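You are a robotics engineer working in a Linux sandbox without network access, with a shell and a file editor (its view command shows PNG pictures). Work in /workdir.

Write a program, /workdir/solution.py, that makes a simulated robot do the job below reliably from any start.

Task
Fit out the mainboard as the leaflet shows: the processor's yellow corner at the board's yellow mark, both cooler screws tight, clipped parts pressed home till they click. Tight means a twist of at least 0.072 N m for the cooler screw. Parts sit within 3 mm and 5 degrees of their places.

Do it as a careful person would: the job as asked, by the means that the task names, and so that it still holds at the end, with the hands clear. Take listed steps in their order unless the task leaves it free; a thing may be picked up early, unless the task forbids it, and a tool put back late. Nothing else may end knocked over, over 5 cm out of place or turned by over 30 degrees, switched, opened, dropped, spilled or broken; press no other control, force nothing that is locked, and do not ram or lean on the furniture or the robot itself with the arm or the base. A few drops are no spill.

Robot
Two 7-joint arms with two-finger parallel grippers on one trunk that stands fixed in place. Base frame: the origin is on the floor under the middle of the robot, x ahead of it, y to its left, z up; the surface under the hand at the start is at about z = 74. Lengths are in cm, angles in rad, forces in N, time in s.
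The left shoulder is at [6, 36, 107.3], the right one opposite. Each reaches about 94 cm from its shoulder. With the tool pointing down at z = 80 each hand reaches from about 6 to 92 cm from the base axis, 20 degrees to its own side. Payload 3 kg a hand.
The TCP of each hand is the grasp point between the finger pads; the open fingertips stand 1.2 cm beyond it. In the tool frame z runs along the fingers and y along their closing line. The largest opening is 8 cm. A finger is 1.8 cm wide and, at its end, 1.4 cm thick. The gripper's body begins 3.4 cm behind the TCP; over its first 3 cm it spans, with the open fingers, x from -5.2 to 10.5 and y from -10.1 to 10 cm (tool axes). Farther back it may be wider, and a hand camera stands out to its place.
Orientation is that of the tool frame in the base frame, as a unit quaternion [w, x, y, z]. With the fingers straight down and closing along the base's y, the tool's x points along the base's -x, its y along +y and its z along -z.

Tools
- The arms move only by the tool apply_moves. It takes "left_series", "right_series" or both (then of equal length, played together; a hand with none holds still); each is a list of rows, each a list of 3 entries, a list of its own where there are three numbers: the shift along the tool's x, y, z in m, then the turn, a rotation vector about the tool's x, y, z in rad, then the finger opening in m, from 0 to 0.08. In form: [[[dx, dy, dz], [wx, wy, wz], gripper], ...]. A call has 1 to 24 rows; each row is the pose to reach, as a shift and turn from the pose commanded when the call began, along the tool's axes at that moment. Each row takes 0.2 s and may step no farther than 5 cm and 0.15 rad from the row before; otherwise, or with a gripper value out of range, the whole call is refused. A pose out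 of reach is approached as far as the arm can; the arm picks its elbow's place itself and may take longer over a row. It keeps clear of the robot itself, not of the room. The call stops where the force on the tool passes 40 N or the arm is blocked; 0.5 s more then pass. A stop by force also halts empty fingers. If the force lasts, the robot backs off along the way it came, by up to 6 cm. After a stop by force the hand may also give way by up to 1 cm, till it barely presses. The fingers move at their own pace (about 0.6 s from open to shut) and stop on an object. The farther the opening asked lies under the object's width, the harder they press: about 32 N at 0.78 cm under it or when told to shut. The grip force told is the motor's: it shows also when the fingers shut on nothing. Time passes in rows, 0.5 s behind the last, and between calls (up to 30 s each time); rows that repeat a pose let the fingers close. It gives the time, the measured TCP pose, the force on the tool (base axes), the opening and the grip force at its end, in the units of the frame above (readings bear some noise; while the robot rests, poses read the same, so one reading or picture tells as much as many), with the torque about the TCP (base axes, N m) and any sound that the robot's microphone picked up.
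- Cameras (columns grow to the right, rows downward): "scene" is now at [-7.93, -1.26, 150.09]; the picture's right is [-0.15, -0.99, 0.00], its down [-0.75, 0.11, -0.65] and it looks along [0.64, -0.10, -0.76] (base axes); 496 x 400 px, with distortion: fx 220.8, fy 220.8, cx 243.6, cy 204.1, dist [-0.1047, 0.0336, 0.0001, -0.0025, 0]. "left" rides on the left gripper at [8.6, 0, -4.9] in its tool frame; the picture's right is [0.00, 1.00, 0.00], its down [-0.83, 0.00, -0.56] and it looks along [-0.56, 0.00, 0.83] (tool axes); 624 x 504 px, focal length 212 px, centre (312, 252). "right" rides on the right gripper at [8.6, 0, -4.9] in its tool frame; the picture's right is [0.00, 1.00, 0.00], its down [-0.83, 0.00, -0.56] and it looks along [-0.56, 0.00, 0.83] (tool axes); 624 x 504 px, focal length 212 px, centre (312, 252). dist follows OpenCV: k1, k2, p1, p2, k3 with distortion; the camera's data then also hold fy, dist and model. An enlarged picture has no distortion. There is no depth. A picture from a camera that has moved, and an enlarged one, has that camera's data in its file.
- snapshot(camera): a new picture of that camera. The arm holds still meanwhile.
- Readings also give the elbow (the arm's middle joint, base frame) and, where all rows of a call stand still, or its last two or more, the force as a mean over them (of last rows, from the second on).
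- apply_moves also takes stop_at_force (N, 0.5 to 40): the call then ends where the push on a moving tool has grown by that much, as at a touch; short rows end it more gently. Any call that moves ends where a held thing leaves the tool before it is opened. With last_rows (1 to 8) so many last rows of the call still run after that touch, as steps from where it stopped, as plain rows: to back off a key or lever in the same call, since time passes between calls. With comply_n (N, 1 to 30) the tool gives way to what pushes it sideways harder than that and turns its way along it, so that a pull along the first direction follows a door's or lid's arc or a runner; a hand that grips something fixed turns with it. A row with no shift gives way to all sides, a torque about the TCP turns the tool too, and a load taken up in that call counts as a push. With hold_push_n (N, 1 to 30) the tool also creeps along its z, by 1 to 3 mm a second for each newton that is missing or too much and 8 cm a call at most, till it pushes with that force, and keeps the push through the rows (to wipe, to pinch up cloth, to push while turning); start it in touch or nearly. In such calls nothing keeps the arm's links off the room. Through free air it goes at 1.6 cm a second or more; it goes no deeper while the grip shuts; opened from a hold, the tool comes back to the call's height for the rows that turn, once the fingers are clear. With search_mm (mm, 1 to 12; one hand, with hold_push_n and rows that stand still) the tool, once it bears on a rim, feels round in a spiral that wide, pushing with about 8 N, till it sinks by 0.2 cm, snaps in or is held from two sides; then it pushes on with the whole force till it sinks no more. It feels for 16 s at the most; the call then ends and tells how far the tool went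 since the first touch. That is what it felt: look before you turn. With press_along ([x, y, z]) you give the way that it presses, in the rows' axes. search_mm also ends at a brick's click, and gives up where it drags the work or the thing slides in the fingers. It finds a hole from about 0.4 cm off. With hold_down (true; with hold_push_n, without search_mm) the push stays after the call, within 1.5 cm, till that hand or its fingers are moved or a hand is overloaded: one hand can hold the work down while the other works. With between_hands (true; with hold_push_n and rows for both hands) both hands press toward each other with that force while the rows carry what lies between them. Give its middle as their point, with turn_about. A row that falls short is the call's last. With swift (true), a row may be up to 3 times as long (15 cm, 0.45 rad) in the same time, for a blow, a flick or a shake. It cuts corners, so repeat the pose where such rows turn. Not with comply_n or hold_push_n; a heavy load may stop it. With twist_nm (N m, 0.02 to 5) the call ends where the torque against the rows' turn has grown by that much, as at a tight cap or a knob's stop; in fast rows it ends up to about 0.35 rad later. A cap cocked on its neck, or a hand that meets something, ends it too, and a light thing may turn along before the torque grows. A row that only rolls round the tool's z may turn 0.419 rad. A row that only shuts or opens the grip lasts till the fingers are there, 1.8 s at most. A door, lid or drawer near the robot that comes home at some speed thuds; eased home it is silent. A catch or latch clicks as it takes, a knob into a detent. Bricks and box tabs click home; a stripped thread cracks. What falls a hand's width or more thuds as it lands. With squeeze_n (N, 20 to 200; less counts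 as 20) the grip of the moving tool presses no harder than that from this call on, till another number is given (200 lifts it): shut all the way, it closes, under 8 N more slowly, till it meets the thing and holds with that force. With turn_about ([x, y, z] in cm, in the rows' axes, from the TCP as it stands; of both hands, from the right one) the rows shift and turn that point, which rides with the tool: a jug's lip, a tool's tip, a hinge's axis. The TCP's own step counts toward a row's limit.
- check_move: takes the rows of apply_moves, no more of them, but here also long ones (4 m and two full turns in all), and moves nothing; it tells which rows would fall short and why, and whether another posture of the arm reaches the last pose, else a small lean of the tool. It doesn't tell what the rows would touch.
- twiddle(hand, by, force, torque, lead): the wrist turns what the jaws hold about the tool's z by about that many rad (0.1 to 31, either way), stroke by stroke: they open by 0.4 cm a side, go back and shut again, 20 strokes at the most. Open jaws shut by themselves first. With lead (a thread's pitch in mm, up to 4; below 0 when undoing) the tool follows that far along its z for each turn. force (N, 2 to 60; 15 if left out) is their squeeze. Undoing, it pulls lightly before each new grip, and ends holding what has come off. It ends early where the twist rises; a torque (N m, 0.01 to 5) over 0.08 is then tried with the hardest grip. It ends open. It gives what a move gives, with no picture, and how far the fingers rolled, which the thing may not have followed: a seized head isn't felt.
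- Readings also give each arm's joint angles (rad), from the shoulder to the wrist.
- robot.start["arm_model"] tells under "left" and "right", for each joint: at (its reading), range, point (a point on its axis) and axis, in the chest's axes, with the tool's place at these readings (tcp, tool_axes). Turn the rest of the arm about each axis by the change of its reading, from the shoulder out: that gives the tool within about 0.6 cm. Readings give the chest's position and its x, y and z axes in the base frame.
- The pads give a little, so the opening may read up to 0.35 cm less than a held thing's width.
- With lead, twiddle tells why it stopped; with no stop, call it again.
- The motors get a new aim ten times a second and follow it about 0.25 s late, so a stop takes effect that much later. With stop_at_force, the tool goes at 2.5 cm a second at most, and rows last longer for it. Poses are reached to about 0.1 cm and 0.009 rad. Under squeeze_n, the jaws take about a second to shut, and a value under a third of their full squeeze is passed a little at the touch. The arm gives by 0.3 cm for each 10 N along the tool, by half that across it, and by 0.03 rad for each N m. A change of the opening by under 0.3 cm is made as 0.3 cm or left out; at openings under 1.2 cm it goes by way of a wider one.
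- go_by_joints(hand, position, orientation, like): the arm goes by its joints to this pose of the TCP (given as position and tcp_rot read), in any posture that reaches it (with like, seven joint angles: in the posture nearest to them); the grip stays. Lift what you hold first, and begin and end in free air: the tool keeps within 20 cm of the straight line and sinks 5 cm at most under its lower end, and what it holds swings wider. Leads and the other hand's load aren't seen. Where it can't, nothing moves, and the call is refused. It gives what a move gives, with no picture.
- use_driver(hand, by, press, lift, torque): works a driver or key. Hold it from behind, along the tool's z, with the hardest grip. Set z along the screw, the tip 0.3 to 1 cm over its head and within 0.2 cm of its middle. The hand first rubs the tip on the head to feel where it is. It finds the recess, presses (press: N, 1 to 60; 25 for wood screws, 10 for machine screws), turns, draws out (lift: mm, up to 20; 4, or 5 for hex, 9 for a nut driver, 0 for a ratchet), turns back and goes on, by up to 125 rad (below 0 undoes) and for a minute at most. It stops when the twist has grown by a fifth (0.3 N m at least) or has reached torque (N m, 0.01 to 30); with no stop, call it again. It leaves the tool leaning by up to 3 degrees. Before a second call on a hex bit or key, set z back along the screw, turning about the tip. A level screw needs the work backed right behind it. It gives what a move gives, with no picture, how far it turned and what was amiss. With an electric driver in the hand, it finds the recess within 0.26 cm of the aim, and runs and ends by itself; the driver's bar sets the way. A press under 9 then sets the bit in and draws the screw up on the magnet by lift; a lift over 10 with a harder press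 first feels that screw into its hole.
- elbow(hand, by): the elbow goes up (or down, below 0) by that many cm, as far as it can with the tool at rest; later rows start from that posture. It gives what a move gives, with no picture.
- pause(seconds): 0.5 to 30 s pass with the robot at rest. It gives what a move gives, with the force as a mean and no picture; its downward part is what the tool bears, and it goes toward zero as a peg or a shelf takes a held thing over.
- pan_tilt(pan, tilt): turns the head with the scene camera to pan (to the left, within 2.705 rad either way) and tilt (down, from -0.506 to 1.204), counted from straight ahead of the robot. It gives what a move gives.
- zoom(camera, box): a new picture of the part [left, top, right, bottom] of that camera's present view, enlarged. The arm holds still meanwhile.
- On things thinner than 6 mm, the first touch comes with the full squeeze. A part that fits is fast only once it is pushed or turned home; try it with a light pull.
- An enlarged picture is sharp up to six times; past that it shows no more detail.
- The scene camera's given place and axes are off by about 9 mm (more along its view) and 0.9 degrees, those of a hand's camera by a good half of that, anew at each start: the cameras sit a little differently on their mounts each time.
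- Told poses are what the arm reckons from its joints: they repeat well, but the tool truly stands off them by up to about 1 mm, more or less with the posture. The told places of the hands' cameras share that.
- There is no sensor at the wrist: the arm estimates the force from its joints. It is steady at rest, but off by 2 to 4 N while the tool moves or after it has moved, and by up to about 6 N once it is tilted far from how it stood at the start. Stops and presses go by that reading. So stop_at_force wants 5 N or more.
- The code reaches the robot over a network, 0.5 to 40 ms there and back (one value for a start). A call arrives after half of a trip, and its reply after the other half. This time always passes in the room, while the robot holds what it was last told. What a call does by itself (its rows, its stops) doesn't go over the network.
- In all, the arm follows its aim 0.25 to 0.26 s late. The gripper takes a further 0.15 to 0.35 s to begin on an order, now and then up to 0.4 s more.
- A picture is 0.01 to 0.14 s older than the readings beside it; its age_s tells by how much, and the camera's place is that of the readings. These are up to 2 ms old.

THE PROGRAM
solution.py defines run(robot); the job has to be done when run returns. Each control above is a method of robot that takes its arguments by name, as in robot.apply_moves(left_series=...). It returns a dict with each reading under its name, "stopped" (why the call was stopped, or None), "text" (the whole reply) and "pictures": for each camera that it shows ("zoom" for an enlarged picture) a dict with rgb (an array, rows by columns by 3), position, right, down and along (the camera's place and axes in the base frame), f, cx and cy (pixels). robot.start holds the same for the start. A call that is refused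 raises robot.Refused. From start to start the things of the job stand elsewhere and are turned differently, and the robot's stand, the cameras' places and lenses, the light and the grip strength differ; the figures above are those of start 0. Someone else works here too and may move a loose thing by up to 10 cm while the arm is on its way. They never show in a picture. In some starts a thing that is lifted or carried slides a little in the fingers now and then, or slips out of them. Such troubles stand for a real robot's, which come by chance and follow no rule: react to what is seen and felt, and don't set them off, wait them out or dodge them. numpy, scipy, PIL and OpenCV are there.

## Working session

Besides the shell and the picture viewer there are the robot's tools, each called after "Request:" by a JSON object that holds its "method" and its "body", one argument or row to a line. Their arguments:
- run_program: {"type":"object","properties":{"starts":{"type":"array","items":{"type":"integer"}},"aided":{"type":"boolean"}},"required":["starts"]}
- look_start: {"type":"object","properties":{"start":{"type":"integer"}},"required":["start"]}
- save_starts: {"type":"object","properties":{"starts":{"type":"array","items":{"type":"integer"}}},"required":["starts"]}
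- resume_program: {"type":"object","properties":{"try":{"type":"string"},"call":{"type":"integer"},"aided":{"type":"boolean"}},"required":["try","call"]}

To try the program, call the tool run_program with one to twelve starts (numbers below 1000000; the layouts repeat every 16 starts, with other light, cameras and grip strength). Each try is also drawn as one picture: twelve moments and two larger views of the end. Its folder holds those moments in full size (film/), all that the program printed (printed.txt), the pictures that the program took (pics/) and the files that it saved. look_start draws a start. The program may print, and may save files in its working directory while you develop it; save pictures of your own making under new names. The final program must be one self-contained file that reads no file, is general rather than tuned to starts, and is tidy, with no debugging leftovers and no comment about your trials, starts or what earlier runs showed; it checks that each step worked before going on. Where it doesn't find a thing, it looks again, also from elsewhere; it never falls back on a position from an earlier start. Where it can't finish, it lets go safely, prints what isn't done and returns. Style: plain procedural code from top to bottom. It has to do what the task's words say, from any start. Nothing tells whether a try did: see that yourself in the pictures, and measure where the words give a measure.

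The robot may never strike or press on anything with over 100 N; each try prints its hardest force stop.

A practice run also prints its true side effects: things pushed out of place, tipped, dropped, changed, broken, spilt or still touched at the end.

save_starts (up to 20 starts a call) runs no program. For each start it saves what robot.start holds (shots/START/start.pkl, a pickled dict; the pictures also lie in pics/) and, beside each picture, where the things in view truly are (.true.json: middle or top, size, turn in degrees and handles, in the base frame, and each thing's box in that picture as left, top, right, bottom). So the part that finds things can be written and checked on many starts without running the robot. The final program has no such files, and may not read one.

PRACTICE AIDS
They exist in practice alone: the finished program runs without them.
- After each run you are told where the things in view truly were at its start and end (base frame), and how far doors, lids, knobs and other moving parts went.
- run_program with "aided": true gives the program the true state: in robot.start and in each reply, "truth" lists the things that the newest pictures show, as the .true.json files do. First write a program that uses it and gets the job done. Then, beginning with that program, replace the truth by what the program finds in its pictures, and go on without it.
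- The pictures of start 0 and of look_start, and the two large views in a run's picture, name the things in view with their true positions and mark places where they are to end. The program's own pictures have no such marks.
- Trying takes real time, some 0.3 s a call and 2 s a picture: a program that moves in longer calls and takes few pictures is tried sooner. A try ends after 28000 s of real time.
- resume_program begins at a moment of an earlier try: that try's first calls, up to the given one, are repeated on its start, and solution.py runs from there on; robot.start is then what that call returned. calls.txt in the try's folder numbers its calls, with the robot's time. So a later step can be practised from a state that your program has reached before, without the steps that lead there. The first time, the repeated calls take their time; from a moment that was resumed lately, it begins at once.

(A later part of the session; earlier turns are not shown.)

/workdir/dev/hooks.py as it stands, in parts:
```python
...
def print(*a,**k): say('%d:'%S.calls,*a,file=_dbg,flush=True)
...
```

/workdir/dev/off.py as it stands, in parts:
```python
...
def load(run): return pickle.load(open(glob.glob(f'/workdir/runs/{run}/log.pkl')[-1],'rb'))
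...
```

```bash
cd /workdir && cat src/g_plan.py src/h_hold.py
```

```text
# ---------------------------------------------------------------- planning

def from_above(cost, yaw, span, x, y, tips, top):
    """Grasps (cost, pose, width) with the fingertips at the height tips, upright and leaning."""
    result = []
    for lean in np.radians([0, -12, 12, -24, 24, -36, 36, -48, 48]):
        depth = top - tips
        corner = (1.2 * np.sin(lean) - 0.9 * np.cos(lean) * np.sign(lean)) * max(1 - depth / 1.8, 0)
        corner *= min(1, 0.9 * abs(np.tan(lean)) / depth)  # a shallow grasp is made with the pad's lower corner
        pose = shift(-corner, 0, tips + 1.2 * np.cos(lean) + 0.9 * abs(np.sin(lean))) @ spin([0, -lean, 0]) @ DOWN
        result.append((cost + 8 * lean ** 2 + abs(lean), flat(x, y, 0, yaw) @ pose, span))
    return result


def seen_from(frame, grasps):
    return [(cost, frame @ pose, span) for cost, pose, span in grasps]


def part(seat, ways, entry, home, grasps, clips=True, rolls=(0,), play=0.8):
    """A part: its seat on the board, in how many ways it fits there, how far above the seat it may first
    meet something, under which height it has found its way in, and how it can be held.

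    The open fingers may come rolled about the part's x by some degrees; shutting them turns it square.
    """
    grasps = [(cost + abs(roll) / 9, pose @ turn("z", flip), span, span + play + abs(roll) / 18,
               shift(*pose[:3, 3]) @ turn("x", roll) @ shift(*-pose[:3, 3]) @ pose @ turn("z", flip))
              for cost, pose, span in grasps for flip in (0, 180) for roll in rolls if span * abs(roll) < 75]
    kind = SimpleNamespace(seats=np.array([flat(*seat, 360 * k / ways) for k in range(ways)]), entry=entry,
                           home=home, clips=clips)
    kind.costs, kind.grasps, kind.spans, kind.openings, kind.reaches = map(np.array, zip(*grasps))
    kind.square = (np.abs(kind.grasps - kind.reaches) < 1e-6).all((1, 2))
    return kind


def hold_of(kind, k, turned=np.eye(4)):
    """A part's grasp: the tool's pose with shut and with open fingers, and their width in both."""
    return SimpleNamespace(grasp=turned @ kind.grasps[k], reach=turned @ kind.reaches[k], span=kind.spans[k],
                           opening=kind.openings[k])


SCREW_LYING = inverse(POSTURES["screw"][0]) @ shift(z=TABLE)
SCREW_GRASPS = (
    [(abs(lean) / 15 + 0.3 * abs(x), shift(z=1.17) @ turn("y", lean) @ shift(x, 0, 0.95) @ DOWN, 0.9)
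     for lean in (0, -10, 10, -20, 20) for x in (0, -0.45, 0.45) if x * lean <= 0]
    + [(0, SCREW_LYING @ shift(-0.22, 0, 1.28) @ DOWN, 0.45)]
    + seen_from(SCREW_LYING, from_above(1, 0, 0.9, 1.13, 0, 0.08, 0.8)))
VIDEO_GRASPS = (
    [grasp for x in (0.3, -1.3) for grasp in from_above(abs(x), 0, 2.01, x, -0.925, 4.1, 6.33)]
    + [grasp for x, bottom in ((7.4, 0.54), (-3.1, 0)) for grasp in seen_from(
        turn("x", -90), from_above(0, 0, 6.33 - bottom, x, -(6.33 + bottom) / 2, -1.1, 0.9))]
    + seen_from(turn("x", 90), from_above(0, 0, 5.28, 7.4, 3.46, 0.4, 1.93)))
MEMORY_GRASPS = from_above(0, 90, 0.62, 0, 0, 1.9, 3.45)
PARTS = {  # in the leaflet's order
    "processor": part((-1.4, 4, 0.3), 1, 0.3, 0.13, from_above(0, 0, 3.15, 0, 0, 0.17, 0.44)
                      + from_above(0.3, 90, 3.15, 0, 0, 0.17, 0.44), clips=False),
    "frame": part((-1.4, 4, 0), 4, 0.75, 0.18, from_above(0, 0, 5.78, 0, 0, 0.2, 0.7)
                  + from_above(0, 90, 5.78, 0, 0, 0.2, 0.7), clips=False),
    "low sink": part((-1.4, 8.8, 0.14), 2, 0.75, 0.4, from_above(0, 0, 1.6, 0, 0, 0.75, 1.5)
                     + from_above(3, 90, 4.8, 0, 0, 0.8, 1.5)),
    "tall sink": part((-8.6, 4.4, 0.14), 2, 0.75, 0.4, from_above(0, 0, 4.6, 0, 0, 1.0, 2.2)
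                      + from_above(1, 90, 2.2, 0, 0, 0.7, 2.2)),
    "drive sink": part((-3.6, -1.4, 0.14), 2, 0.75, 0.4, from_above(0, 0, 2.2, 0, 0, 0.64, 1)
                       + from_above(3, 90, 6, 0, 0, 0.45, 1)),
    "chipset sink": part((8, -6.8, 0.14), 2, 0.75, 0.4, from_above(0, 0, 3.6, 0, 0, 0.25, 1.2)
                         + from_above(0.5, 0, 3.6, 0, 0, 0.66, 1.2) + from_above(3, 90, 2.6, 0, 0, 0.45, 1.2)),
    "cooler": part((-1.4, 4, 0.74), 2, 0.95, 0.25, from_above(0, 0, 5.8, 0, 0, 1.3, 3)
                   + from_above(2, 90, 5.8, 0, 0, 1.4, 3), clips=False),
    "screw 1": part((3.3, 4, 0.82), 24, 0.55, 0.25, SCREW_GRASPS, clips=False),
    "screw 2": part((-6.1, 4, 0.82), 24, 0.55, 0.25, SCREW_GRASPS, clips=False),
    "fan": part((-1.4, 4, 3.74), 4, 0.6, 0.35, from_above(0, 0, 6, 0, 0, 0.25, 1.5)
                + from_above(0, 90, 6, 0, 0, 0.25, 1.5)),
    "memory 1": part((6.6, 2.8, 0.19), 1, 0.6, 0.37, MEMORY_GRASPS),
    "memory 2": part((9, 2.8, 0.19), 1, 0.6, 0.37, MEMORY_GRASPS),
    "network card": part((-6.35, -8.8, 0.15), 1, 0.6, 0.37, from_above(0, 0, 0.76, 0.3, -0.3, 3.2, 5)),
    "video card": part((-3.2, -4.4, 0.15), 1, 0.6, 0.37, VIDEO_GRASPS, rolls=(0, -11, 11, -20, 20, -28, 28)),
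}
DRIVER = part((0, 0, 0), 1, 7, 0.5, from_above(0, 90, 4.2, 0, 0, 18.2, 21.7) + from_above(1, 0, 4.2, 0, 0, 18.2, 21.7),
              play=1.6)


def hand_gaps(poses, openings, others, floor=TABLE):
    """The least gap to the others of the hand at each pose with each opening, and on its way in."""
    least = np.zeros(len(poses))
    for opening in np.unique(openings):
        these = openings == opening
        least[these] = np.minimum(*(gaps(poses[these] @ shift(z=-back), hand_boxes(opening), others, floor)
                                    for back in (0, 1.5)))
    return least


def strain(hand, poses, openings, others, rise=3.5):
    """How awkward each pose is for the hand, which also has to rise from it; infinite where it cannot."""
    costs = np.full(len(poses), np.inf)
    gap = hand_gaps(poses, openings, others)
    fine = np.flatnonzero(gap > 0.03)
    if len(fine):
        angles, room = postures(hand, poses[fine])
        room = np.minimum(room, postures(hand, raised(poses[fine], rise))[1])
        gap = np.minimum.reduce([gap[fine], arm_gaps(hand, angles) + 0.5,
                                 hand_gaps(raised(poses[fine], 1.5), openings[fine], others)])
        costs[fine] = np.where(np.minimum(room, gap) > 0.03, 0.12 / room.clip(0.03) + 0.1 / gap.clip(0.03), np.inf)
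    return costs


def easiest(hand, places, grasps, openings, others, rise=3.5):
    """For each grasp, the least strain with the thing at one of the places, and that place."""
    poses = (np.asarray(places)[:, None] @ grasps).reshape(-1, 4, 4)
    table = strain(hand, poses, np.tile(openings, len(places)), others, rise).reshape(len(places), -1)
    return table.min(0), np.asarray(places)[table.argmin(0)]


def grasp_costs(name, kind):
    """The costs of the grasps; infinite where the gripper's body would touch the thing."""
    poses, halves = hand_boxes(8)
    return np.where(gaps(kind.grasps, (poses[6:], halves[6:]), model_of(name).boxes, -np.inf) > 0.15, kind.costs, np.inf)


def seat_costs(name, hand):
    """The cost of each grasp for seating the part with this hand."""
    kind = PARTS[name]
    return grasp_costs(name, kind) + easiest(hand, S.things["board"] @ kind.seats, kind.grasps, kind.spans + 0.4,
                                             obstacles(name))[0]


def meeting(name, giver, given, taken):
    """A low pose of the part in free air where the one hand can hold it so and the other take it so; or None."""
    down, across = unit(given[:3, 2] + taken[:3, 2]), unit(taken[:3, 2] - given[:3, 2]) * side_of(giver)
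    level = np.eye(4)
    level[:3, :3] = np.cross(down, across), across, -down
    level = level @ shift(*-(given[:3, 3] + taken[:3, 3]) / 2)
    poses = np.array([flat(x, y, z, yaw) @ turn("y", lean) @ level for x in (42, 52, 62) for y in (-24, -12, 0, 12, 24)
                      for z in (79, 83, 88, 94) for yaw in (0, -30, 30) for lean in (0, -20)])
    others = obstacles(name)
    costs = np.where(gaps(poses, model_of(name).boxes, others) > 2, (poses @ given)[:, 2, 3] / 10, np.inf)
    costs += 1.0 * (np.abs(apply(inverse(S.things["board"]), (poses @ given)[:, :3, 3])[:, :2]) < 15).all(1)
    for hand, grasp in ((giver, given), (other_hand(giver), taken)):
        fine = np.flatnonzero(np.isfinite(costs) & (gaps(poses @ grasp, hand_boxes(8), others) > 1.5))
        if not len(fine):
            return None
        angles, room = postures(hand, poses[fine] @ grasp)
        room = np.minimum(room, postures(hand, poses[fine] @ grasp @ shift(z=-7))[1])
        more = np.full(len(poses), np.inf)
        more[fine] = np.where((room > 0.2) & (arm_gaps(hand, angles) > 1), 0.5 / room.clip(0.2), np.inf)
        costs += more
    return poses[costs.argmin()] if np.isfinite(costs.min()) else None


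def plan_handover(name, giver, given, span, costs):
    """How the other hand, whose grasps have these costs, takes the part: (cost, hold, meeting pose)."""
    kind = PARTS[name]
    gap = hand_gaps(kind.grasps, kind.openings, placed(hand_boxes(span + 0.5), given), -np.inf)
    costs = np.where((gap > 0.05) & kind.square, costs + 0.1 / gap.clip(0.05), np.inf)
    for k in np.argsort(costs)[:min(3, np.isfinite(costs).sum())]:
        pose = meeting(name, giver, given, kind.grasps[k])
        if pose is not None:
            return costs[k], hold_of(kind, k), pose
    return None


def free_spots(name):
    """Poses at which the thing could lie on the bare table, the handiest first."""
    model = model_of(name)
    places = [shift(x, y) for x in np.arange(S.table_edge + model.radius + 3, 70, 3) for y in range(-48, 49, 3)]
    room = (shift(z=TABLE + 2)[None], np.array([[model.radius + 2.5] * 2 + [1]]))
    places = [place for place, gap in zip(places, gaps(places, room, obstacles(name))) if gap > 0]
    places.sort(key=lambda place: max(np.linalg.norm(place[:3, 3] + [0, 0, 107] - shoulder(hand)) for hand in HANDS))
    chosen = []
    for place in places:
        if len(chosen) < 4 and all(np.linalg.norm(place - other) > 7 for other in chosen):
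            chosen.append(place)
    lying = ON_TABLE.get(name.rstrip(" 12"), [shift(z=TABLE)])
    return [place @ turn("z", yaw) @ shift(*-apply(pose, model.middle)[:2]) @ pose
            for place in chosen for yaw in range(0, 360, 45) for pose in lying]


def plan_pick(name, shifted):
    """How to pick the part up: the hand, the hold, and whether the part is only to be laid nearer.

    That is done where there is no other way, or, unless the part was shifted before, only an awkward one.
    """
    kind, pose = PARTS[name], S.things[name]
    standing = name in SCREWS and pose[2, 2] > 0.9
    starts = [pose @ turn("z", yaw) for yaw in (range(0, 360, 30) if standing else [0])]
    seating, picks = {hand: seat_costs(name, hand) for hand in HANDS}, []
    for hand in HANDS:
        costs, places = easiest(hand, starts, kind.reaches, kind.openings, obstacles(name))
        costs += grasp_costs(name, kind)
        picks += [(costs[k], hand, k, inverse(pose) @ places[k]) for k in np.flatnonzero(np.isfinite(costs))]
    picks.sort(key=lambda pick: pick[0])
    ways = [(cost + seating[hand][k] - kind.costs[k], hand, hold_of(kind, k, turned), False)
            for cost, hand, k, turned in picks]
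    if min([way[0] for way in ways], default=0) == np.inf:
        for cost, hand, k, turned in picks[:24]:
            over = plan_handover(name, hand, kind.grasps[k], kind.spans[k], seating[other_hand(hand)])
            if over:
                ways.append((cost + over[0] - 3, hand, hold_of(kind, k, turned), False))
                break
    if min([way[0] for way in ways], default=0) > (1e9 if shifted else 6):
        spots = free_spots(name)
        for cost, hand, k, turned in picks[:8] if spots else []:
            if np.isfinite(easiest(hand, spots, kind.grasps[[k]], kind.spans[[k]] + 0.6, obstacles(name))[0][0]):
                ways.append((0, hand, hold_of(kind, k, turned), True))
                break
    best = min(ways, key=lambda way: way[0], default=(np.inf,))
    print("plan", name, len(picks), [round(float(w[0]), 1) for w in sorted(ways, key=lambda w: w[0])[:3]],  #dbg
          best[0] < np.inf and (best[1], six(best[2].reach @ DOWN), float(best[2].opening), best[3]))  #dbg
    if best[0] == np.inf:
        raise Trouble(f"no hand can take the {name}")
    return best[1:]


def plan_driver():
    """How to pick the driver up so that it reaches both screws: the hand and the hold."""
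    best, others = (np.inf,), obstacles("driver")
    for hand in HANDS:
        costs = grasp_costs("driver", DRIVER) + easiest(hand, [S.things["driver"]], DRIVER.grasps, DRIVER.openings,
                                                        others, rise=8)[0]
        for name in SCREWS:
            heads = S.things["board"] @ PARTS[name].seats[::2] @ shift(z=1)
            costs += easiest(hand, heads, DRIVER.grasps, DRIVER.spans, others)[0]
        if costs.min() < best[0]:
            best = costs.min(), hand, hold_of(DRIVER, costs.argmin())
    print("plan driver", best[:2], best[0] < np.inf and six(best[2].grasp @ DOWN))  #dbg
    if best[0] == np.inf:
        raise Trouble("no hand can bring the driver to the screws")
    return best[1:]


# ---------------------------------------------------------------- holding

IN_PADS = np.array([1, 0, 1, 0, 1, 0])  # how a thing can slide between the fingers, in the tool's axes


def held_pose(hand):
    return tool(hand) @ S.held[hand][1]


def goal_for(hand, pose):
    """The tool's pose that puts the held thing at this pose."""
    return pose @ inverse(S.held[hand][1])


def held_fit(name, view, before):
    """Fits a held thing to a picture, where it was before or, if that fits badly, where it may have slid to."""
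    model, pivot = model_of(name), view.tool @ shift(z=0.6)
    spread = np.array([0.1, 0.1, 0.1, 0.02, 0.03, 0.02])
    best = refine(name, [view], before, before, spread, pivot)
    if best[1] < 0.9:
        reach = min(0.9, 0.7 * model.radius)
        slides = S.random.uniform(-1, 1, (1500, 6)) * [reach, 0, reach, 0, 0.2, 0] * S.random.uniform(0.3, 1, (1500, 1))
        poses = np.array([pivot @ nudge(slide) for slide in slides]) @ inverse(pivot) @ before
        blurs = blurs_for(name, [view], before[:3, 3], 0.15 * reach)[::2]
        for pose in climb(name, [view], poses, blurs, IN_PADS, view.tool, 12)[0][:4]:
            pose, match = refine(name, [view], pose, pose, 2 * spread, pivot)
            if match > best[1] + 0.05 and apart(pivot, pose @ inverse(before) @ pivot)[0] < 1.5 * reach:
                best = pose, match
    return best


def in_hand(hand):
    """Measures how the held thing sits in the fingers; tells whether it was seen well."""
    name, grip = S.held[hand]
    model = model_of(name)
    view = photograph(hand, apply(held_pose(hand), model.middle), 1.1 * model.radius + 0.3)
    pose, match = held_fit(name, view, view.tool @ grip)
    keep("held", view, pose=pose, name=name)  #dbg
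    print("in hand", name, six(inverse(view.tool) @ pose @ inverse(grip)), round(match, 2), width(hand))  #dbg
    if match > 0.7 * clear_match(name):
        S.held[hand] = name, inverse(view.tool) @ pose
    return match > 0.7 * clear_match(name)


def stand_off(name, grasp):
    """How far the hand has to back off from this grasp for its fingertips to be clear of the thing."""
    backs = np.arange(1, 9, 0.25)
    clear = gaps([grasp @ shift(z=-back) for back in backs], hand_boxes(0), model_of(name).boxes, -np.inf) > 0.6
    return backs[clear.argmax()] if clear.any() else backs[-1]


def reach_in(hand, goal, back, force):
    """Moves the open fingers round a thing from back cm away; draws back if they meet something."""
    settle(hand, goal @ shift(z=0.3 - back), 0.07)
    for _ in range(2):
        if not move(hand, goal, 0.4, stop_at_force=force)["stopped"]:
            break
    print("reach in", six(inverse(goal) @ tool(hand)))  #dbg
    if apart(tool(hand), goal)[0] > 0.25:
        move(hand, goal @ shift(z=-back), 1)
        raise Trouble("the fingers met something")
    settle(hand, goal, 0.06)


def grip_shut(hand, span):
    """Shuts the fingers; tells whether they hold something of about this width."""
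    set_fingers(hand, 0)
    if S.reading[hand + "_gripper_force"] < 10:
        stay(hand, 4)
    print("shut", width(hand), span, brief(S.reading, {hand + "_series": 0}))  #dbg
    return max(span - 0.4, 0.15) < width(hand) < span + 0.3


def pick(hand, name, hold, rise=3.5):
    """Takes a thing up."""
    model, goal, back = model_of(name), S.things[name] @ hold.reach, stand_off(name, hold.reach)
    set_fingers(hand, hold.opening)
    travel(hand, goal @ shift(z=-back))
    view = photograph(hand, middle_of(name), 1.2 * model.radius + 0.3)
    freedom = LEVEL * [1, 1, 1, 1, 1, name not in SCREWS or S.things[name][2, 2] < 0.9]
    pose, match = fit(name, [view], S.things[name], min(0.15, 0.1 * model.radius), freedom)
    keep(name, view, pose=pose)  #dbg
    print("hover", name, six(inverse(S.things[name]) @ pose), round(match, 2), back)  #dbg
    if match < 0.8 * clear_match(name) or apart(pose @ hold.reach, goal)[0] > 0.6:
        raise Trouble(f"the {name} is no longer where it was")
    S.things[name], goal = pose, pose @ hold.reach
    reach_in(hand, goal, back, 8)
    if not grip_shut(hand, hold.span):
        set_fingers(hand, hold.opening)
        move(hand, goal @ shift(z=-back), 1)
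        raise Trouble(f"the fingers did not get hold of the {name}")
    S.held[hand] = name, inverse(tool(hand)) @ goal @ inverse(hold.grasp)
    S.seats.pop(name, None)
    if move(hand, raised(tool(hand), rise), 0.7)["stopped"]:
        raise Trouble(f"the {name} does not come free")


def release(hand, play):
    """Opens the fingers a little and draws them back."""
    name, grip = S.held[hand]
    S.things[name], S.held[hand] = held_pose(hand), None
    set_fingers(hand, width(hand) + 0.1 + play)
    move(hand, tool(hand) @ shift(z=-stand_off(name, inverse(grip))), 0.7)


def put_down(hand, places):
    """Sets the held thing down at the handiest of the places."""
    name, grip = S.held[hand]
    costs = strain(hand, np.array(places) @ inverse(grip), np.full(len(places), width(hand) + 0.6), obstacles())
    if not np.isfinite(costs).any():
        raise Trouble(f"there is no place for the {name}")
    place = places[costs.argmin()]
    print("put down", name, show(place))  #dbg
    travel(hand, goal_for(hand, raised(place, 3)))
    in_hand(hand)
    settle(hand, goal_for(hand, raised(place, 2.6)), 0.08)
    move(hand, goal_for(hand, raised(place, -0.15)), 0.3, stop_at_force=6)
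    release(hand, 0.5)
    S.things[name] = place


def hand_over(giver):
    """Passes the held part to the other hand, in a grasp with which that one can seat it."""
    name, taker = S.held[giver][0], other_hand(giver)
    plan = plan_handover(name, giver, inverse(S.held[giver][1]), width(giver), seat_costs(name, taker))
    if not plan:
        raise Trouble(f"the {name} cannot be passed to the other hand")
    grasp, span, place = plan[1].grasp, plan[1].span, plan[2]
    model, back = model_of(name), stand_off(name, grasp)
    print("handover", show(place), six(grasp @ DOWN), span, back)  #dbg
    travel(giver, goal_for(giver, place))
    set_fingers(taker, span + 0.8)
    travel(taker, place @ grasp @ shift(z=-back - 4), alone=False)
    in_hand(giver)
    move(taker, held_pose(giver) @ grasp @ shift(z=-back - 0.4), 1.5, stop_at_force=8)
    before = held_pose(giver)
    view = photograph(taker, apply(before, model.middle), 1.1 * model.radius + 0.4)
    sight = np.linalg.qr((before[:3, 3] - camera(view)[:3, 3])[:, None], "complete")[0]
    pivot = shift(*(before @ grasp)[:3, 3])
    pivot[:3, :3] = sight * np.linalg.det(sight)
    pose, match = refine(name, [view], before, before, np.array([0.05, 0.2, 0.2, 0.015, 0.015, 0.015]), pivot,
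                         placed(hand_boxes(width(giver)), tool(giver)), 0.25)
    keep("taker", view, pose=pose, name=name)  #dbg
    print("taker sees", six(inverse(before @ grasp) @ pose @ grasp), round(match, 2))  #dbg
    checkpoint("meeting")  #dbg
    pose = pose if match > 0.7 * clear_match(name) else before
    reach_in(taker, pose @ grasp, back + 0.4, 6)
    if not grip_shut(taker, span):
        set_fingers(taker, span + 0.8)
        move(taker, pose @ grasp @ shift(z=-back - 4), 1)
        raise Trouble(f"the other hand did not get hold of the {name}")
    S.held[taker] = name, inverse(tool(taker)) @ pose
    release(giver, 0.6)
    move(giver, tool(giver) @ shift(z=-4), 2)
    check_hold(taker, False)
    in_hand(taker)
```

```bash
cd /workdir && cat src/i_fit.py src/j_screws.py src/k_run.py dev/hooks.py dev/build.py dev/d.sh dev/v.py dev/off.py
```

```text
# ---------------------------------------------------------------- fitting a part

def sight_board(hand, point):
    """Measures the board's pose by the dots round a point on it. Tells whether they were seen."""
    board = S.things["board"]
    for target, half in ((0.8 * point * [1, 1, 0], 6), (0 * point, 11)):
        view = photograph(hand, apply(board, target), half)
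        match = match_dots(view, board, 0.3) or match_dots(view, board, 1.5)
        keep("dots", view)  #dbg
        print("dots", match and (six(inverse(board) @ match[0]), len(match[1])))  #dbg
        if match and len(match[1]) >= 10:
            put("board", levelled(match[0]))
            return True
    return False


def best_seat(hand):
    """The handiest way to seat the part as it is held; None if there is none."""
    name, grip = S.held[hand]
    seats = PARTS[name].seats
    costs = strain(hand, S.things["board"] @ seats @ inverse(grip), np.full(len(seats), width(hand) + 0.45),
                   obstacles())
    print("seat costs", costs.round(1))  #dbg
    return seats[costs.argmin()] if np.isfinite(costs).any() else None


def over_seat(hand, seat, height):
    return goal_for(hand, raised(S.things["board"] @ seat, height))


def off_seat(hand, seat):
    """The held thing's pose as seen from its seat."""
    return inverse(S.things["board"] @ seat) @ held_pose(hand)


def push_down(hand, force, count):
    way = S.aim[hand][:3, :3].T @ [0, 0, -1]
    return stay(hand, count, hold_push_n=force, press_along=way.tolist())


def bring_over(hand, seat, height):
    """Brings the held thing above its seat and measures the board from there."""
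    for _ in range(2):
        travel(hand, over_seat(hand, seat, height))
        if sight_board(hand, seat[:3, 3]):
            return
        park(hand)
        locate("board")


def find_way_in(hand, seat):
    """Lowers the held part till it has entered its seat; where it catches, tries again a little aside."""
    name = S.held[hand][0]
    kind = PARTS[name]
    for x, y in ((0, 0), (0, 0), (1, 0), (-1, 0), (0, 1), (0, -1), (1, 1), (-1, -1), (1, -1), (-1, 1)):
        grip, aim = S.held[hand][1], seat @ shift(0.09 * x, 0.09 * y)
        in_hand(hand)
        if apart(grip, S.held[hand][1])[1] > 3 and best_seat(hand) is None:
            raise Trouble(f"the {name} has turned in the fingers")
        settle(hand, over_seat(hand, aim, kind.entry + 0.3))
        print("over", six(off_seat(hand, seat)))  #dbg
        for _ in range(2):
            move(hand, over_seat(hand, aim, -0.1), 0.15, stop_at_force=6)
            print("lowered", six(off_seat(hand, seat)))  #dbg
            if off_seat(hand, seat)[2, 3] < kind.home:
                return
        move(hand, over_seat(hand, aim, kind.entry + 0.9), 0.5)
        sight_board(hand, seat[:3, 3])
    raise Trouble(f"the {name} does not go into its seat")


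def press_home(hand):
    """Pushes down ever harder till the clips snap; tells whether they did."""
    for force in (18, 25, 30, 35):
        if "snap" not in S.sounds:
            push_down(hand, force, 6)
            print("push", force, show(tool(hand)), brief(S.reading, {hand + "_series": 0}))  #dbg
    return "snap" in S.sounds


def seen_seated(hand, name, seat):
    """Whether a picture shows the part to sit in its seat."""
    model, pose = model_of(name), S.things["board"] @ seat
    view = photograph(hand, apply(pose, model.middle), 1.2 * model.radius + 0.3)
    spread = np.array([0.05, 0.05, 0.2, 0.03, 0.03, 0.01]) * np.repeat([1, 3 / model.radius], 3)
    found, match = refine(name, [view], pose, pose, spread, pose, obstacles(name))
    keep("after", view, pose=found, name=name)  #dbg
    print("after", six(inverse(pose) @ found), round(match, 2))  #dbg
    distance, angle = apart(pose, found)
    return match > 0.8 * clear_match(name) and distance < 0.25 and angle < (10 if name in SCREWS else 3)


def seat_part(hand, seat):
    """Puts the held part into its seat."""
    name = S.held[hand][0]
    kind = PARTS[name]
    bring_over(hand, seat, kind.entry + 1.6)
    checkpoint("over " + name)  #dbg
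    S.sounds = ""
    find_way_in(hand, seat)
    if kind.clips and not press_home(hand):
        raise Trouble(f"the {name} does not click home")
    if not kind.clips and name not in SCREWS:
        push_down(hand, 8, 4)
    print("seated", six(off_seat(hand, seat)))  #dbg
    release(hand, 0.35)
    put(name, S.things["board"] @ seat)
    move(hand, raised(tool(hand), 1.5))
    if not seen_seated(hand, name, seat) and not kind.clips:
        raise Trouble(f"the {name} does not sit right")
    S.seats[name] = seat


def let_go(hand):
    """Sets down what the hand holds: where it was taken, else on the bare table, else right below."""
    if not S.held[hand]:
        return
    name = S.held[hand][0]
    try:
        move(hand, raised(tool(hand), 2), 0.7)
        put_down(hand, free_spots(name) or [S.origin])
    except Trouble:
        if S.held[hand]:
            move(hand, raised(tool(hand), TABLE - tool(hand)[2, 3]), 0.5, stop_at_force=6)
            release(hand, 0.5)


def install(name):
    """Fetches a part and fits it, with new attempts after a mishap."""
    shifted = False
    for _ in range(7):
        try:
            locate(name)
            hand, hold, aside = plan_pick(name, shifted)
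            S.origin = S.things[name]
            pick(hand, name, hold)
            in_hand(hand)
            if aside:
                put_down(hand, free_spots(name))
                shifted = True
                continue
            if best_seat(hand) is None:
                checkpoint("picked " + name)  #dbg
                hand_over(hand)
                hand = other_hand(hand)
            seat = best_seat(hand)
            if seat is None:
                raise Trouble(f"the {name} cannot be seated as it is held")
            return seat_part(hand, seat)
        except Trouble as trouble:
            print("Trying again:", trouble)
            trouble_seen(trouble)  #dbg
            for hand in HANDS:
                let_go(hand)
    raise Trouble(f"the {name} could not be fitted")


# ---------------------------------------------------------------- the screws

def sight_tip(hand):
    """Measures where the held driver's tip is."""
    pose = held_pose(hand)
    view = photograph(hand, apply(pose, [0, 0, 6]), 4)
    found, match = refine("driver", [view], pose, pose, np.array([0.1, 0.1, 0.05, 0.01, 0.02, 0.01]), view.tool, reach=0.3)
    keep("tip", view, pose=found, name="driver")  #dbg
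    print("tip", six(inverse(pose) @ found), round(match, 2))  #dbg
    if match > 0.4:
        S.held[hand] = "driver", inverse(view.tool) @ found


def draw_out(hand, weight):
    """Takes the push and the twist off the bit, which else sticks in the screw's head."""
    move(hand, raised(S.aim[hand], 0.5))
    for _ in range(3):
        tip = shift(*held_pose(hand)[:3, 3])
        move(hand, tip @ turn("z", 1.5) @ inverse(tip) @ S.aim[hand])
        move(hand, raised(S.aim[hand], 0.3))
        print("draw", brief(S.reading, {hand + "_series": 0}))  #dbg
        if S.reading[hand + "_force"][2] > weight - 4.5:
            break
    move(hand, raised(S.aim[hand], 2), 0.5)


def tighten(hand, name):
    """Drives a screw in till the driver's clutch clicks."""
    heads = PARTS[name].seats @ shift(z=1.35)
    costs = strain(hand, S.things["board"] @ heads @ inverse(S.held[hand][1]), np.full(len(heads), width(hand)),
                   obstacles())
    head = heads[costs.argmin()]
    bring_over(hand, head, 4)
    for x, y in ((0, 0), (0, 0), (1, 0), (-1, 0), (0, 1), (0, -1)):
        aim = head @ shift(0.15 * x, 0.15 * y)
        sight_tip(hand)
        settle(hand, over_seat(hand, aim, 0.5), 0.06)
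        checkpoint("drive")  #dbg
        S.sounds, lowest, weight = "", np.inf, S.reading[hand + "_force"][2]
        for _ in range(6):
            push_down(hand, 12, 12)
            height = off_seat(hand, head)[2, 3]
            print("drive", six(off_seat(hand, head)), brief(S.reading, {hand + "_series": 0}))  #dbg
            if "click" in S.sounds or height > lowest - 0.03:
                break
            lowest = height
        draw_out(hand, weight)
        if "click" in S.sounds and height < -0.45:
            S.seats[name] = S.seats[name] @ shift(z=-0.5)
            return
        sight_board(hand, head[:3, 3])
    raise Trouble(f"the {name} does not get tight")


def return_driver(hand):
    place = S.origin
    travel(hand, goal_for(hand, raised(place, 8)))
    sight_tip(hand)
    settle(hand, goal_for(hand, raised(place, 6.9)), 0.08)
    move(hand, goal_for(hand, raised(place, -0.2)), 0.5, stop_at_force=7)
    print("driver back", six(inverse(place) @ held_pose(hand)))  #dbg
    release(hand, 1.5)
    S.things["driver"] = place


def tighten_screws():
    """Fetches the electric driver, tightens both screws and puts it back."""
    locate("driver")
    hand, hold = plan_driver()
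    S.origin = S.things["driver"]
    pick(hand, "driver", hold, rise=8)
    for name in SCREWS:
        tighten(hand, name)
    return_driver(hand)


# ---------------------------------------------------------------- the job

def run(robot):
    start_up(robot)
    prepare()
    for name in PARTS:
        install(name)
        checkpoint(name)  #dbg
        if name == SCREWS[-1]:
            tighten_screws()
            checkpoint("tight")  #dbg
    for hand in HANDS:
        park(hand)

# ---- dev hooks
import pickle as _pk, time as _tm, os as _os, glob as _gl, traceback as _tb
np.set_printoptions(precision=3, suppress=True, linewidth=170)
LOG = []
S.calls = 0
def dump(name='log.pkl'): _pk.dump(LOG, open(name, 'wb'))
def show(p): return '(%.2f %.2f %.2f y%.1f t%.1f)'%(*p[:3,3],heading(p),np.degrees(np.arccos(max(-1,min(1,p[2,2])))))
def six(p): return '[%.2f %.2f %.2f | %.1f %.1f %.1f]'%(*p[:3,3],*np.degrees(rotation_vector(p)))
def _plain(v): return SimpleNamespace(**{**vars(v),'maps':[]})
def keep(tag,v,**kw):
    LOG.append(dict(tag=tag,view=_plain(v),mount=dict(S.mount),balance=dict(S.balance),things=dict(S.things),held=dict(S.held),call=S.calls,table_edge=getattr(S,'table_edge',30),**kw));return v
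def checkpoint(tag):
    d={k:v for k,v in vars(S).items() if k not in ('robot','models','reading')}
    if 'survey' in d: d['survey']=[_plain(v) for v in d['survey']] if tag in('stock','prepared') else []
    _pk.dump((tag,S.reading['time_s'],S.reading['left_position'],S.reading['right_position'],d),open('state_%s_%d.pkl'%(tag.replace(' ','_'),S.calls),'wb'));print('CHECKPOINT',tag,S.calls,S.reading['time_s'],'cpu %.0f'%_tm.process_time())
def restore(robot,path):
    tag,t,l,r,d=_pk.load(open(_gl.glob('/workdir/runs/'+path)[0],'rb'))
    S.sounds,S.seats,S.fallen='',{},{}
    vars(S).update(d);S.robot=robot;S.reading=robot.start;S.models={}
    print('RESTORED',tag,t,robot.start['time_s'],l,robot.start['left_position'])
say=print
_dbg=open('debug.txt','w')
def print(*a,**k): say('%d:'%S.calls,*a,file=_dbg,flush=True)
def brief(r,args):
    h=[x for x in HANDS if x+'_series' in args or args.get('hand')==x]
    return ' '.join('%s f%s tq%s w%.2f g%.0f'%(x[0],r[x+'_force'],r[x+'_wrist_torque'],r[x+'_grip_width'],r[x+'_gripper_force']) for x in h).replace(', ',',')+' | '+'|'.join(l.replace('the force on the tool changed by as much as was asked; the commanded pose now lies on the row\'s line, as far along as the tool got','FORCE') for l in r['text'].split('\n') if not l.startswith(('left_','right_','chest','head pan','time_s','left joints','right joints')))
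class Enough(Exception): pass
S.troubles=0;MAX_TROUBLES=6
def trouble_seen(t):
    say(S.calls,t);S.troubles+=1
    if S.troubles>=MAX_TROUBLES: raise Enough
def guarded(f):
    def run(robot):
        try: f(robot)
        except Enough: say('enough')
        except Exception: say(S.calls,_tb.format_exc()[-500:]);print(_tb.format_exc())
        finally: dump()
    return run
run=guarded(run)
import sys,glob
def source():
    s=''.join(open(f).read() for f in sorted(glob.glob('/workdir/src/*.py')))
    return s.replace('@DOTS@',open('/workdir/dev/dots.txt').read())
if __name__=='__main__':
    s=source()
    for a in sys.argv[1:]: s+=open(f'/workdir/dev/{a}.py').read()
    open('/workdir/solution.py','w').write(s)
    compile(s,'solution.py','exec')
#!/bin/bash
# d.sh run from to
awk -F: -v a=$2 -v b=$3 '$1+0>=a && $1+0<=b' /workdir/runs/$1*/debug.txt | grep -v -E "unwind|CHECKPOINT|apply_moves.*FORCE" | sed 's/ inf//g' | cut -c1-${4:-170}
exec(open('/workdir/dev/off.py').read())
# usage: v.py "run:tags|call ranges;run:..." [cols] [scale] [raw]
ims=[];labels=[]
for spec in sys.argv[1].split(';'):
    run,sel=(spec.split(':')+[''])[:2];L=load(run+'*')
    if sel and sel[0].isdigit():
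        R=[tuple(map(int,(r.split('-')*2)[:2])) for r in sel.split(',')];L=[l for l in L if any(a<=l['call']<=b for a,b in R)]
    elif sel: L=[l for l in L if l['tag'] in sel.split(',')]
    for l in L:
        S.mount=l['mount'];v=l['view']
        it=[(l.get('name',l['tag']),l['pose'])] if l.get('pose') is not None else []
        it+=l.get('more',[])
        ims.append(draw(v,it,r=1) if len(sys.argv)<5 else v.rgb);labels.append('%d %s'%(l['call'],l['tag']))
mont(ims,int(sys.argv[2]) if len(sys.argv)>2 else 4,sc=float(sys.argv[3]) if len(sys.argv)>3 else .5,labels=labels)
import sys,pickle,glob,time
sys.path.insert(0,'/workdir/dev')
from build import source
exec(compile(source(),'SRC','exec'))
np.set_printoptions(precision=3,suppress=True,linewidth=170)
def load(run): return pickle.load(open(glob.glob(f'/workdir/runs/{run}/log.pkl')[-1],'rb'))
def mont(ims,cols,out='/tmp/a.png',sc=1,gam=0.75,labels=None):
    h=max(i.shape[0] for i in ims);w=max(i.shape[1] for i in ims)
    rows=(len(ims)+cols-1)//cols
    M=np.zeros((rows*h,cols*w,3),np.uint8)
    for i,im in enumerate(ims):
        im=(255*(np.clip(im,0,255)/255.)**gam).astype(np.uint8).copy()
        if im.ndim==2: im=np.dstack([im]*3)
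        if labels: cv2.putText(im,str(labels[i]),(4,24),0,0.55/sc,(255,255,0),2)
        M[(i//cols)*h:(i//cols)*h+im.shape[0],(i%cols)*w:(i%cols)*w+im.shape[1]]=im
    if sc!=1: M=cv2.resize(M,None,fx=sc,fy=sc,interpolation=cv2.INTER_AREA)
    cv2.imwrite(out,M[...,::-1])
def oldview(l):
    T=l.get('tool')
    if T is None: T=shift(*l['pose'][0]);T[:3,:3]=l['pose'][1]
    q=Rotation.from_matrix(T[:3,:3]).as_quat();h=l['hand']
    S.reading={h+'_tcp_rot':[q[3],*q[:3]],h+'_position':T[:3,3],h+'_grip_width':l.get('g',8)}
    v=as_view(h,l['cam']);v.tag=l['tag'];v.truth=l.get('truth');return v
def fresh():
    CAM=shift(8.6,0,-4.9);CAM[:3,:3]=np.array([[0,1,0],[-0.8264,0,-0.563],[-0.563,0,0.8264]]).T;S.mount={h:CAM.copy() for h in HANDS};S.balance={h:np.ones(3,np.float32) for h in HANDS};S.random=np.random.default_rng(0)
S.models={};fresh()
def draw(v,items,im=None,col=(255,0,255),r=1):
    im=v.rgb.copy() if im is None else im
    for n,p in items:
        m=model_of(n);e=visible_edges(m,apply(inverse(p),camera(v)[:3,3]),m.cores)
        for u in project(v,apply(p,m.edge[e])):
            if abs(u).max()<2000: cv2.circle(im,(int(u[0]*4-2),int(u[1]*4-2)),int(r*3),col,-1,shift=2)
    return im
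def show(p): return '(%.2f %.2f %.2f y%.1f t%.1f)'%(*p[:3,3],heading(p),np.degrees(np.arccos(min(1,p[2,2]))))
def six(p): return '[%.2f %.2f %.2f | %.1f %.1f %.1f]'%(*p[:3,3],*np.degrees(rotation_vector(p)))
def state(path):
    d=pickle.load(open(glob.glob('/workdir/runs/'+path)[0],'rb'))[-1];vars(S).update(d)
def ray(v,uv):
    c=camera(v);return c[:3,3],unit(c[:3,:3]@np.append((np.array(uv)-v.centre)/v.f,1))
def tri(*obs):
    A=0;b=0
    for v,uv in obs:
        o,d=ray(v,uv);M=np.eye(3)-np.outer(d,d);A=A+M;b=b+M@o
    p=np.linalg.solve(A,b);return p,[np.linalg.norm(np.cross(p-ray(v,uv)[0],ray(v,uv)[1])).round(3) for v,uv in obs]
```

```bash
cd /workdir && cat dev/truthtab.py && ls shots/5 shots/5/pics && python3 -c "
import json,glob
d=json.load(open(glob.glob('shots/5/pics/*scene*.true.json')[0]))
print(type(d))
for t in (d if isinstance(d,list) else d.get('things',d)): print(t)
" | cut -c1-330; ls runs | tail -8; du -sh runs; df -h /workdir | tail -1
```

```text
import json,glob
def T(s):
    d={}
    for f in sorted(glob.glob(f'/workdir/shots/{s}/pics/*.true.json')):
        j=json.load(open(f)); j=j['things'] if isinstance(j,dict) else j
        for t in j:
            k=(t['name'],tuple(t.get('centre',t.get('top',[0]))))
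            d[k]=t
    return list(d.values())
if __name__=='__main__':
  for s in range(16):
    print(s,'; '.join('%s %s y%.0f%s'%(t['name'].replace('regulator heat sink','').replace('heat sink','').replace('processor','p')[:10],','.join('%.0f'%v for v in t['centre'][:2]),t.get('yaw',0),(' t%.0f'%t['tilt'] if t.get('tilt',0)>3 else '')) for t in sorted(T(s),key=lambda t:t['name']) if 'centre' in t))
shots/5:
pics
start.pkl

shots/5/pics:
000_left.json
000_left.png
000_left.true.json
000_right.json
000_right.png
000_right.true.json
000_scene.json
000_scene.png
000_scene.true.json
<class 'dict'>
{'name': 'bare mainboard', 'centre': [55.7, -10.1, 76.1], 'size': [25.2, 22.2, 4.2], 'yaw': 4.0, 'tilt': 0, 'foot_top_z': [74.0, 78.2], 'box': [233, 188, 289, 233]}
{'name': 'processor', 'centre': [44.9, 7.0, 75.7], 'size': [3.8, 3.8, 0.5], 'yaw': -81.0, 'tilt': 0, 'foot_top_z': [75.5, 75.9], 'box': [216, 223, 226, 231]}
{'name': 'socket frame', 'centre': [45.0, 21.2, 74.4], 'size': [5.8, 5.8, 0.7], 'yaw': -138.0, 'tilt': 0, 'foot_top_z': [74.0, 74.7], 'box': [177, 221, 197, 238]}
{'name': 'processor cooler', 'centre': [73.7, 11.1, 75.8], 'size': [10.8, 5.8, 3.6], 'yaw': -107.0, 'tilt': 0, 'foot_top_z': [74.0, 77.6], 'box': [204, 174, 226, 187]}
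{'name': 'tall regulator heat sink', 'centre': [54.3, 20.3, 75.1], 'size': [2.2, 6.4, 2.2], 'yaw': -86.0, 'tilt': 0, 'foot_top_z': [74.0, 76.2], 'box': [189, 206, 195, 219]}
{'name': 'low regulator heat sink', 'centre': [76.9, -4.8, 74.7], 'size': [6.6, 1.6, 1.5], 'yaw': 18.0, 'tilt': 0, 'foot_top_z': [74.0, 75.5], 'box': [242, 173, 249, 182]}
{'name': 'chipset heat sink', 'centre': [56.4, 39.6, 74.6], 'size': [4.4, 3.6, 1.2], 'yaw': -96.0, 'tilt': 0, 'foot_top_z': [74.0, 75.2], 'box': [146, 206, 157, 213]}
{'name': 'drive heat sink', 'centre': [72.6, 33.7, 74.5], 'size': [7.8, 2.2, 1.0], 'yaw': 76.0, 'tilt': 0, 'foot_top_z': [74.0, 75.0], 'box': [163, 182, 178, 188]}
{'name': 'cooler screw', 'centre': [53.9, 6.5, 75.5], 'size': [0.9, 0.9, 1.4], 'yaw': -71.0, 'tilt': 0, 'foot_top_z': [74.8, 76.2]}
{'name': 'cooler screw', 'centre': [56.3, 16.2, 74.4], 'size': [0.9, 0.9, 1.4], 'yaw': 82.0, 'tilt': 75, 'foot_top_z': [73.7, 75.0]}
{'name': 'cooler fan', 'centre': [56.7, 30.2, 74.7], 'size': [6.0, 6.0, 1.5], 'yaw': -37.0, 'tilt': 0, 'foot_top_z': [74.0, 75.5], 'box': [161, 201, 181, 216]}
{'name': 'memory stick', 'centre': [47.8, -34.6, 76.3], 'size': [0.7, 13.3, 3.5], 'yaw': 165.0, 'tilt': 0, 'foot_top_z': [74.6, 78.1], 'box': [301, 213, 333, 223]}
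{'name': 'memory stick', 'centre': [52.1, -35.7, 76.3], 'size': [0.7, 13.3, 3.5], 'yaw': 165.0, 'tilt': 0, 'foot_top_z': [74.6, 78.1], 'box': [301, 205, 332, 216]}
{'name': 'video card', 'centre': [61.1, -42.9, 77.0], 'size': [15.2, 2.1, 6.8], 'yaw': 76.0, 'tilt': 53, 'foot_top_z': [74.1, 79.9], 'box': [310, 185, 344, 203]}
{'name': 'network card', 'centre': [57.7, -37.7, 77.6], 'size': [7.2, 1.4, 6.0], 'yaw': -105.0, 'tilt': 1, 'foot_top_z': [74.6, 80.6], 'box': [309, 193, 327, 203]}
{'name': 'cross screwdriver', 'centre': [80.4, -42.6, 84.1], 'size': [3.2, 2.8, 19.0], 'yaw': -85.0, 'tilt': 1, 'foot_top_z': [74.6, 93.6], 'box': [316, 141, 327, 163]}
031_start5
032_start5
033_start5
034_start5
035_start128
035_start130
035_start133
035_start137
2.2G	runs
/dev/vda        252G  3.7G   78G   5% /
```

```bash
cd /workdir && dev/d.sh 035_start133 425 470 200; ls runs/035_start133 runs/035_start133/pics | head -40
```

```text
425: inspect cooler (79.04 -1.00 74.00 y-162.2 t0.0) (82.00 -2.66 74.00 y-169.2 t0.0) 0.14 [0.496]
428: inspect cooler (80.24 -11.00 74.00 y178.0 t0.0) (82.27 -9.20 74.00 y-171.2 t0.0) 0.19 [0.624]
450: Trying again: no camera can be brought near
runs/035_start133:
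calls.txt
debug.txt
film
film.png
log.pkl
pics
printed.txt
solution.py
state_chipset_sink_328.pkl
state_drive_sink_289.pkl
state_frame_170.pkl
state_low_sink_204.pkl
state_over_chipset_sink_312.pkl
state_over_cooler_380.pkl
state_over_drive_sink_272.pkl
state_over_frame_160.pkl
state_over_low_sink_187.pkl
state_over_processor_125.pkl
state_over_processor_92.pkl
state_over_tall_sink_232.pkl
state_processor_135.pkl
state_stock_53.pkl
state_tall_sink_249.pkl

runs/035_start133/pics:
000_left.json
000_left.png
000_right.json
000_right.png
000_scene.json
000_scene.png
003_zoom.json
003_zoom.png
006_zoom.json
006_zoom.png
008_zoom.json
008_zoom.png
012_zoom.json
012_zoom.png
```

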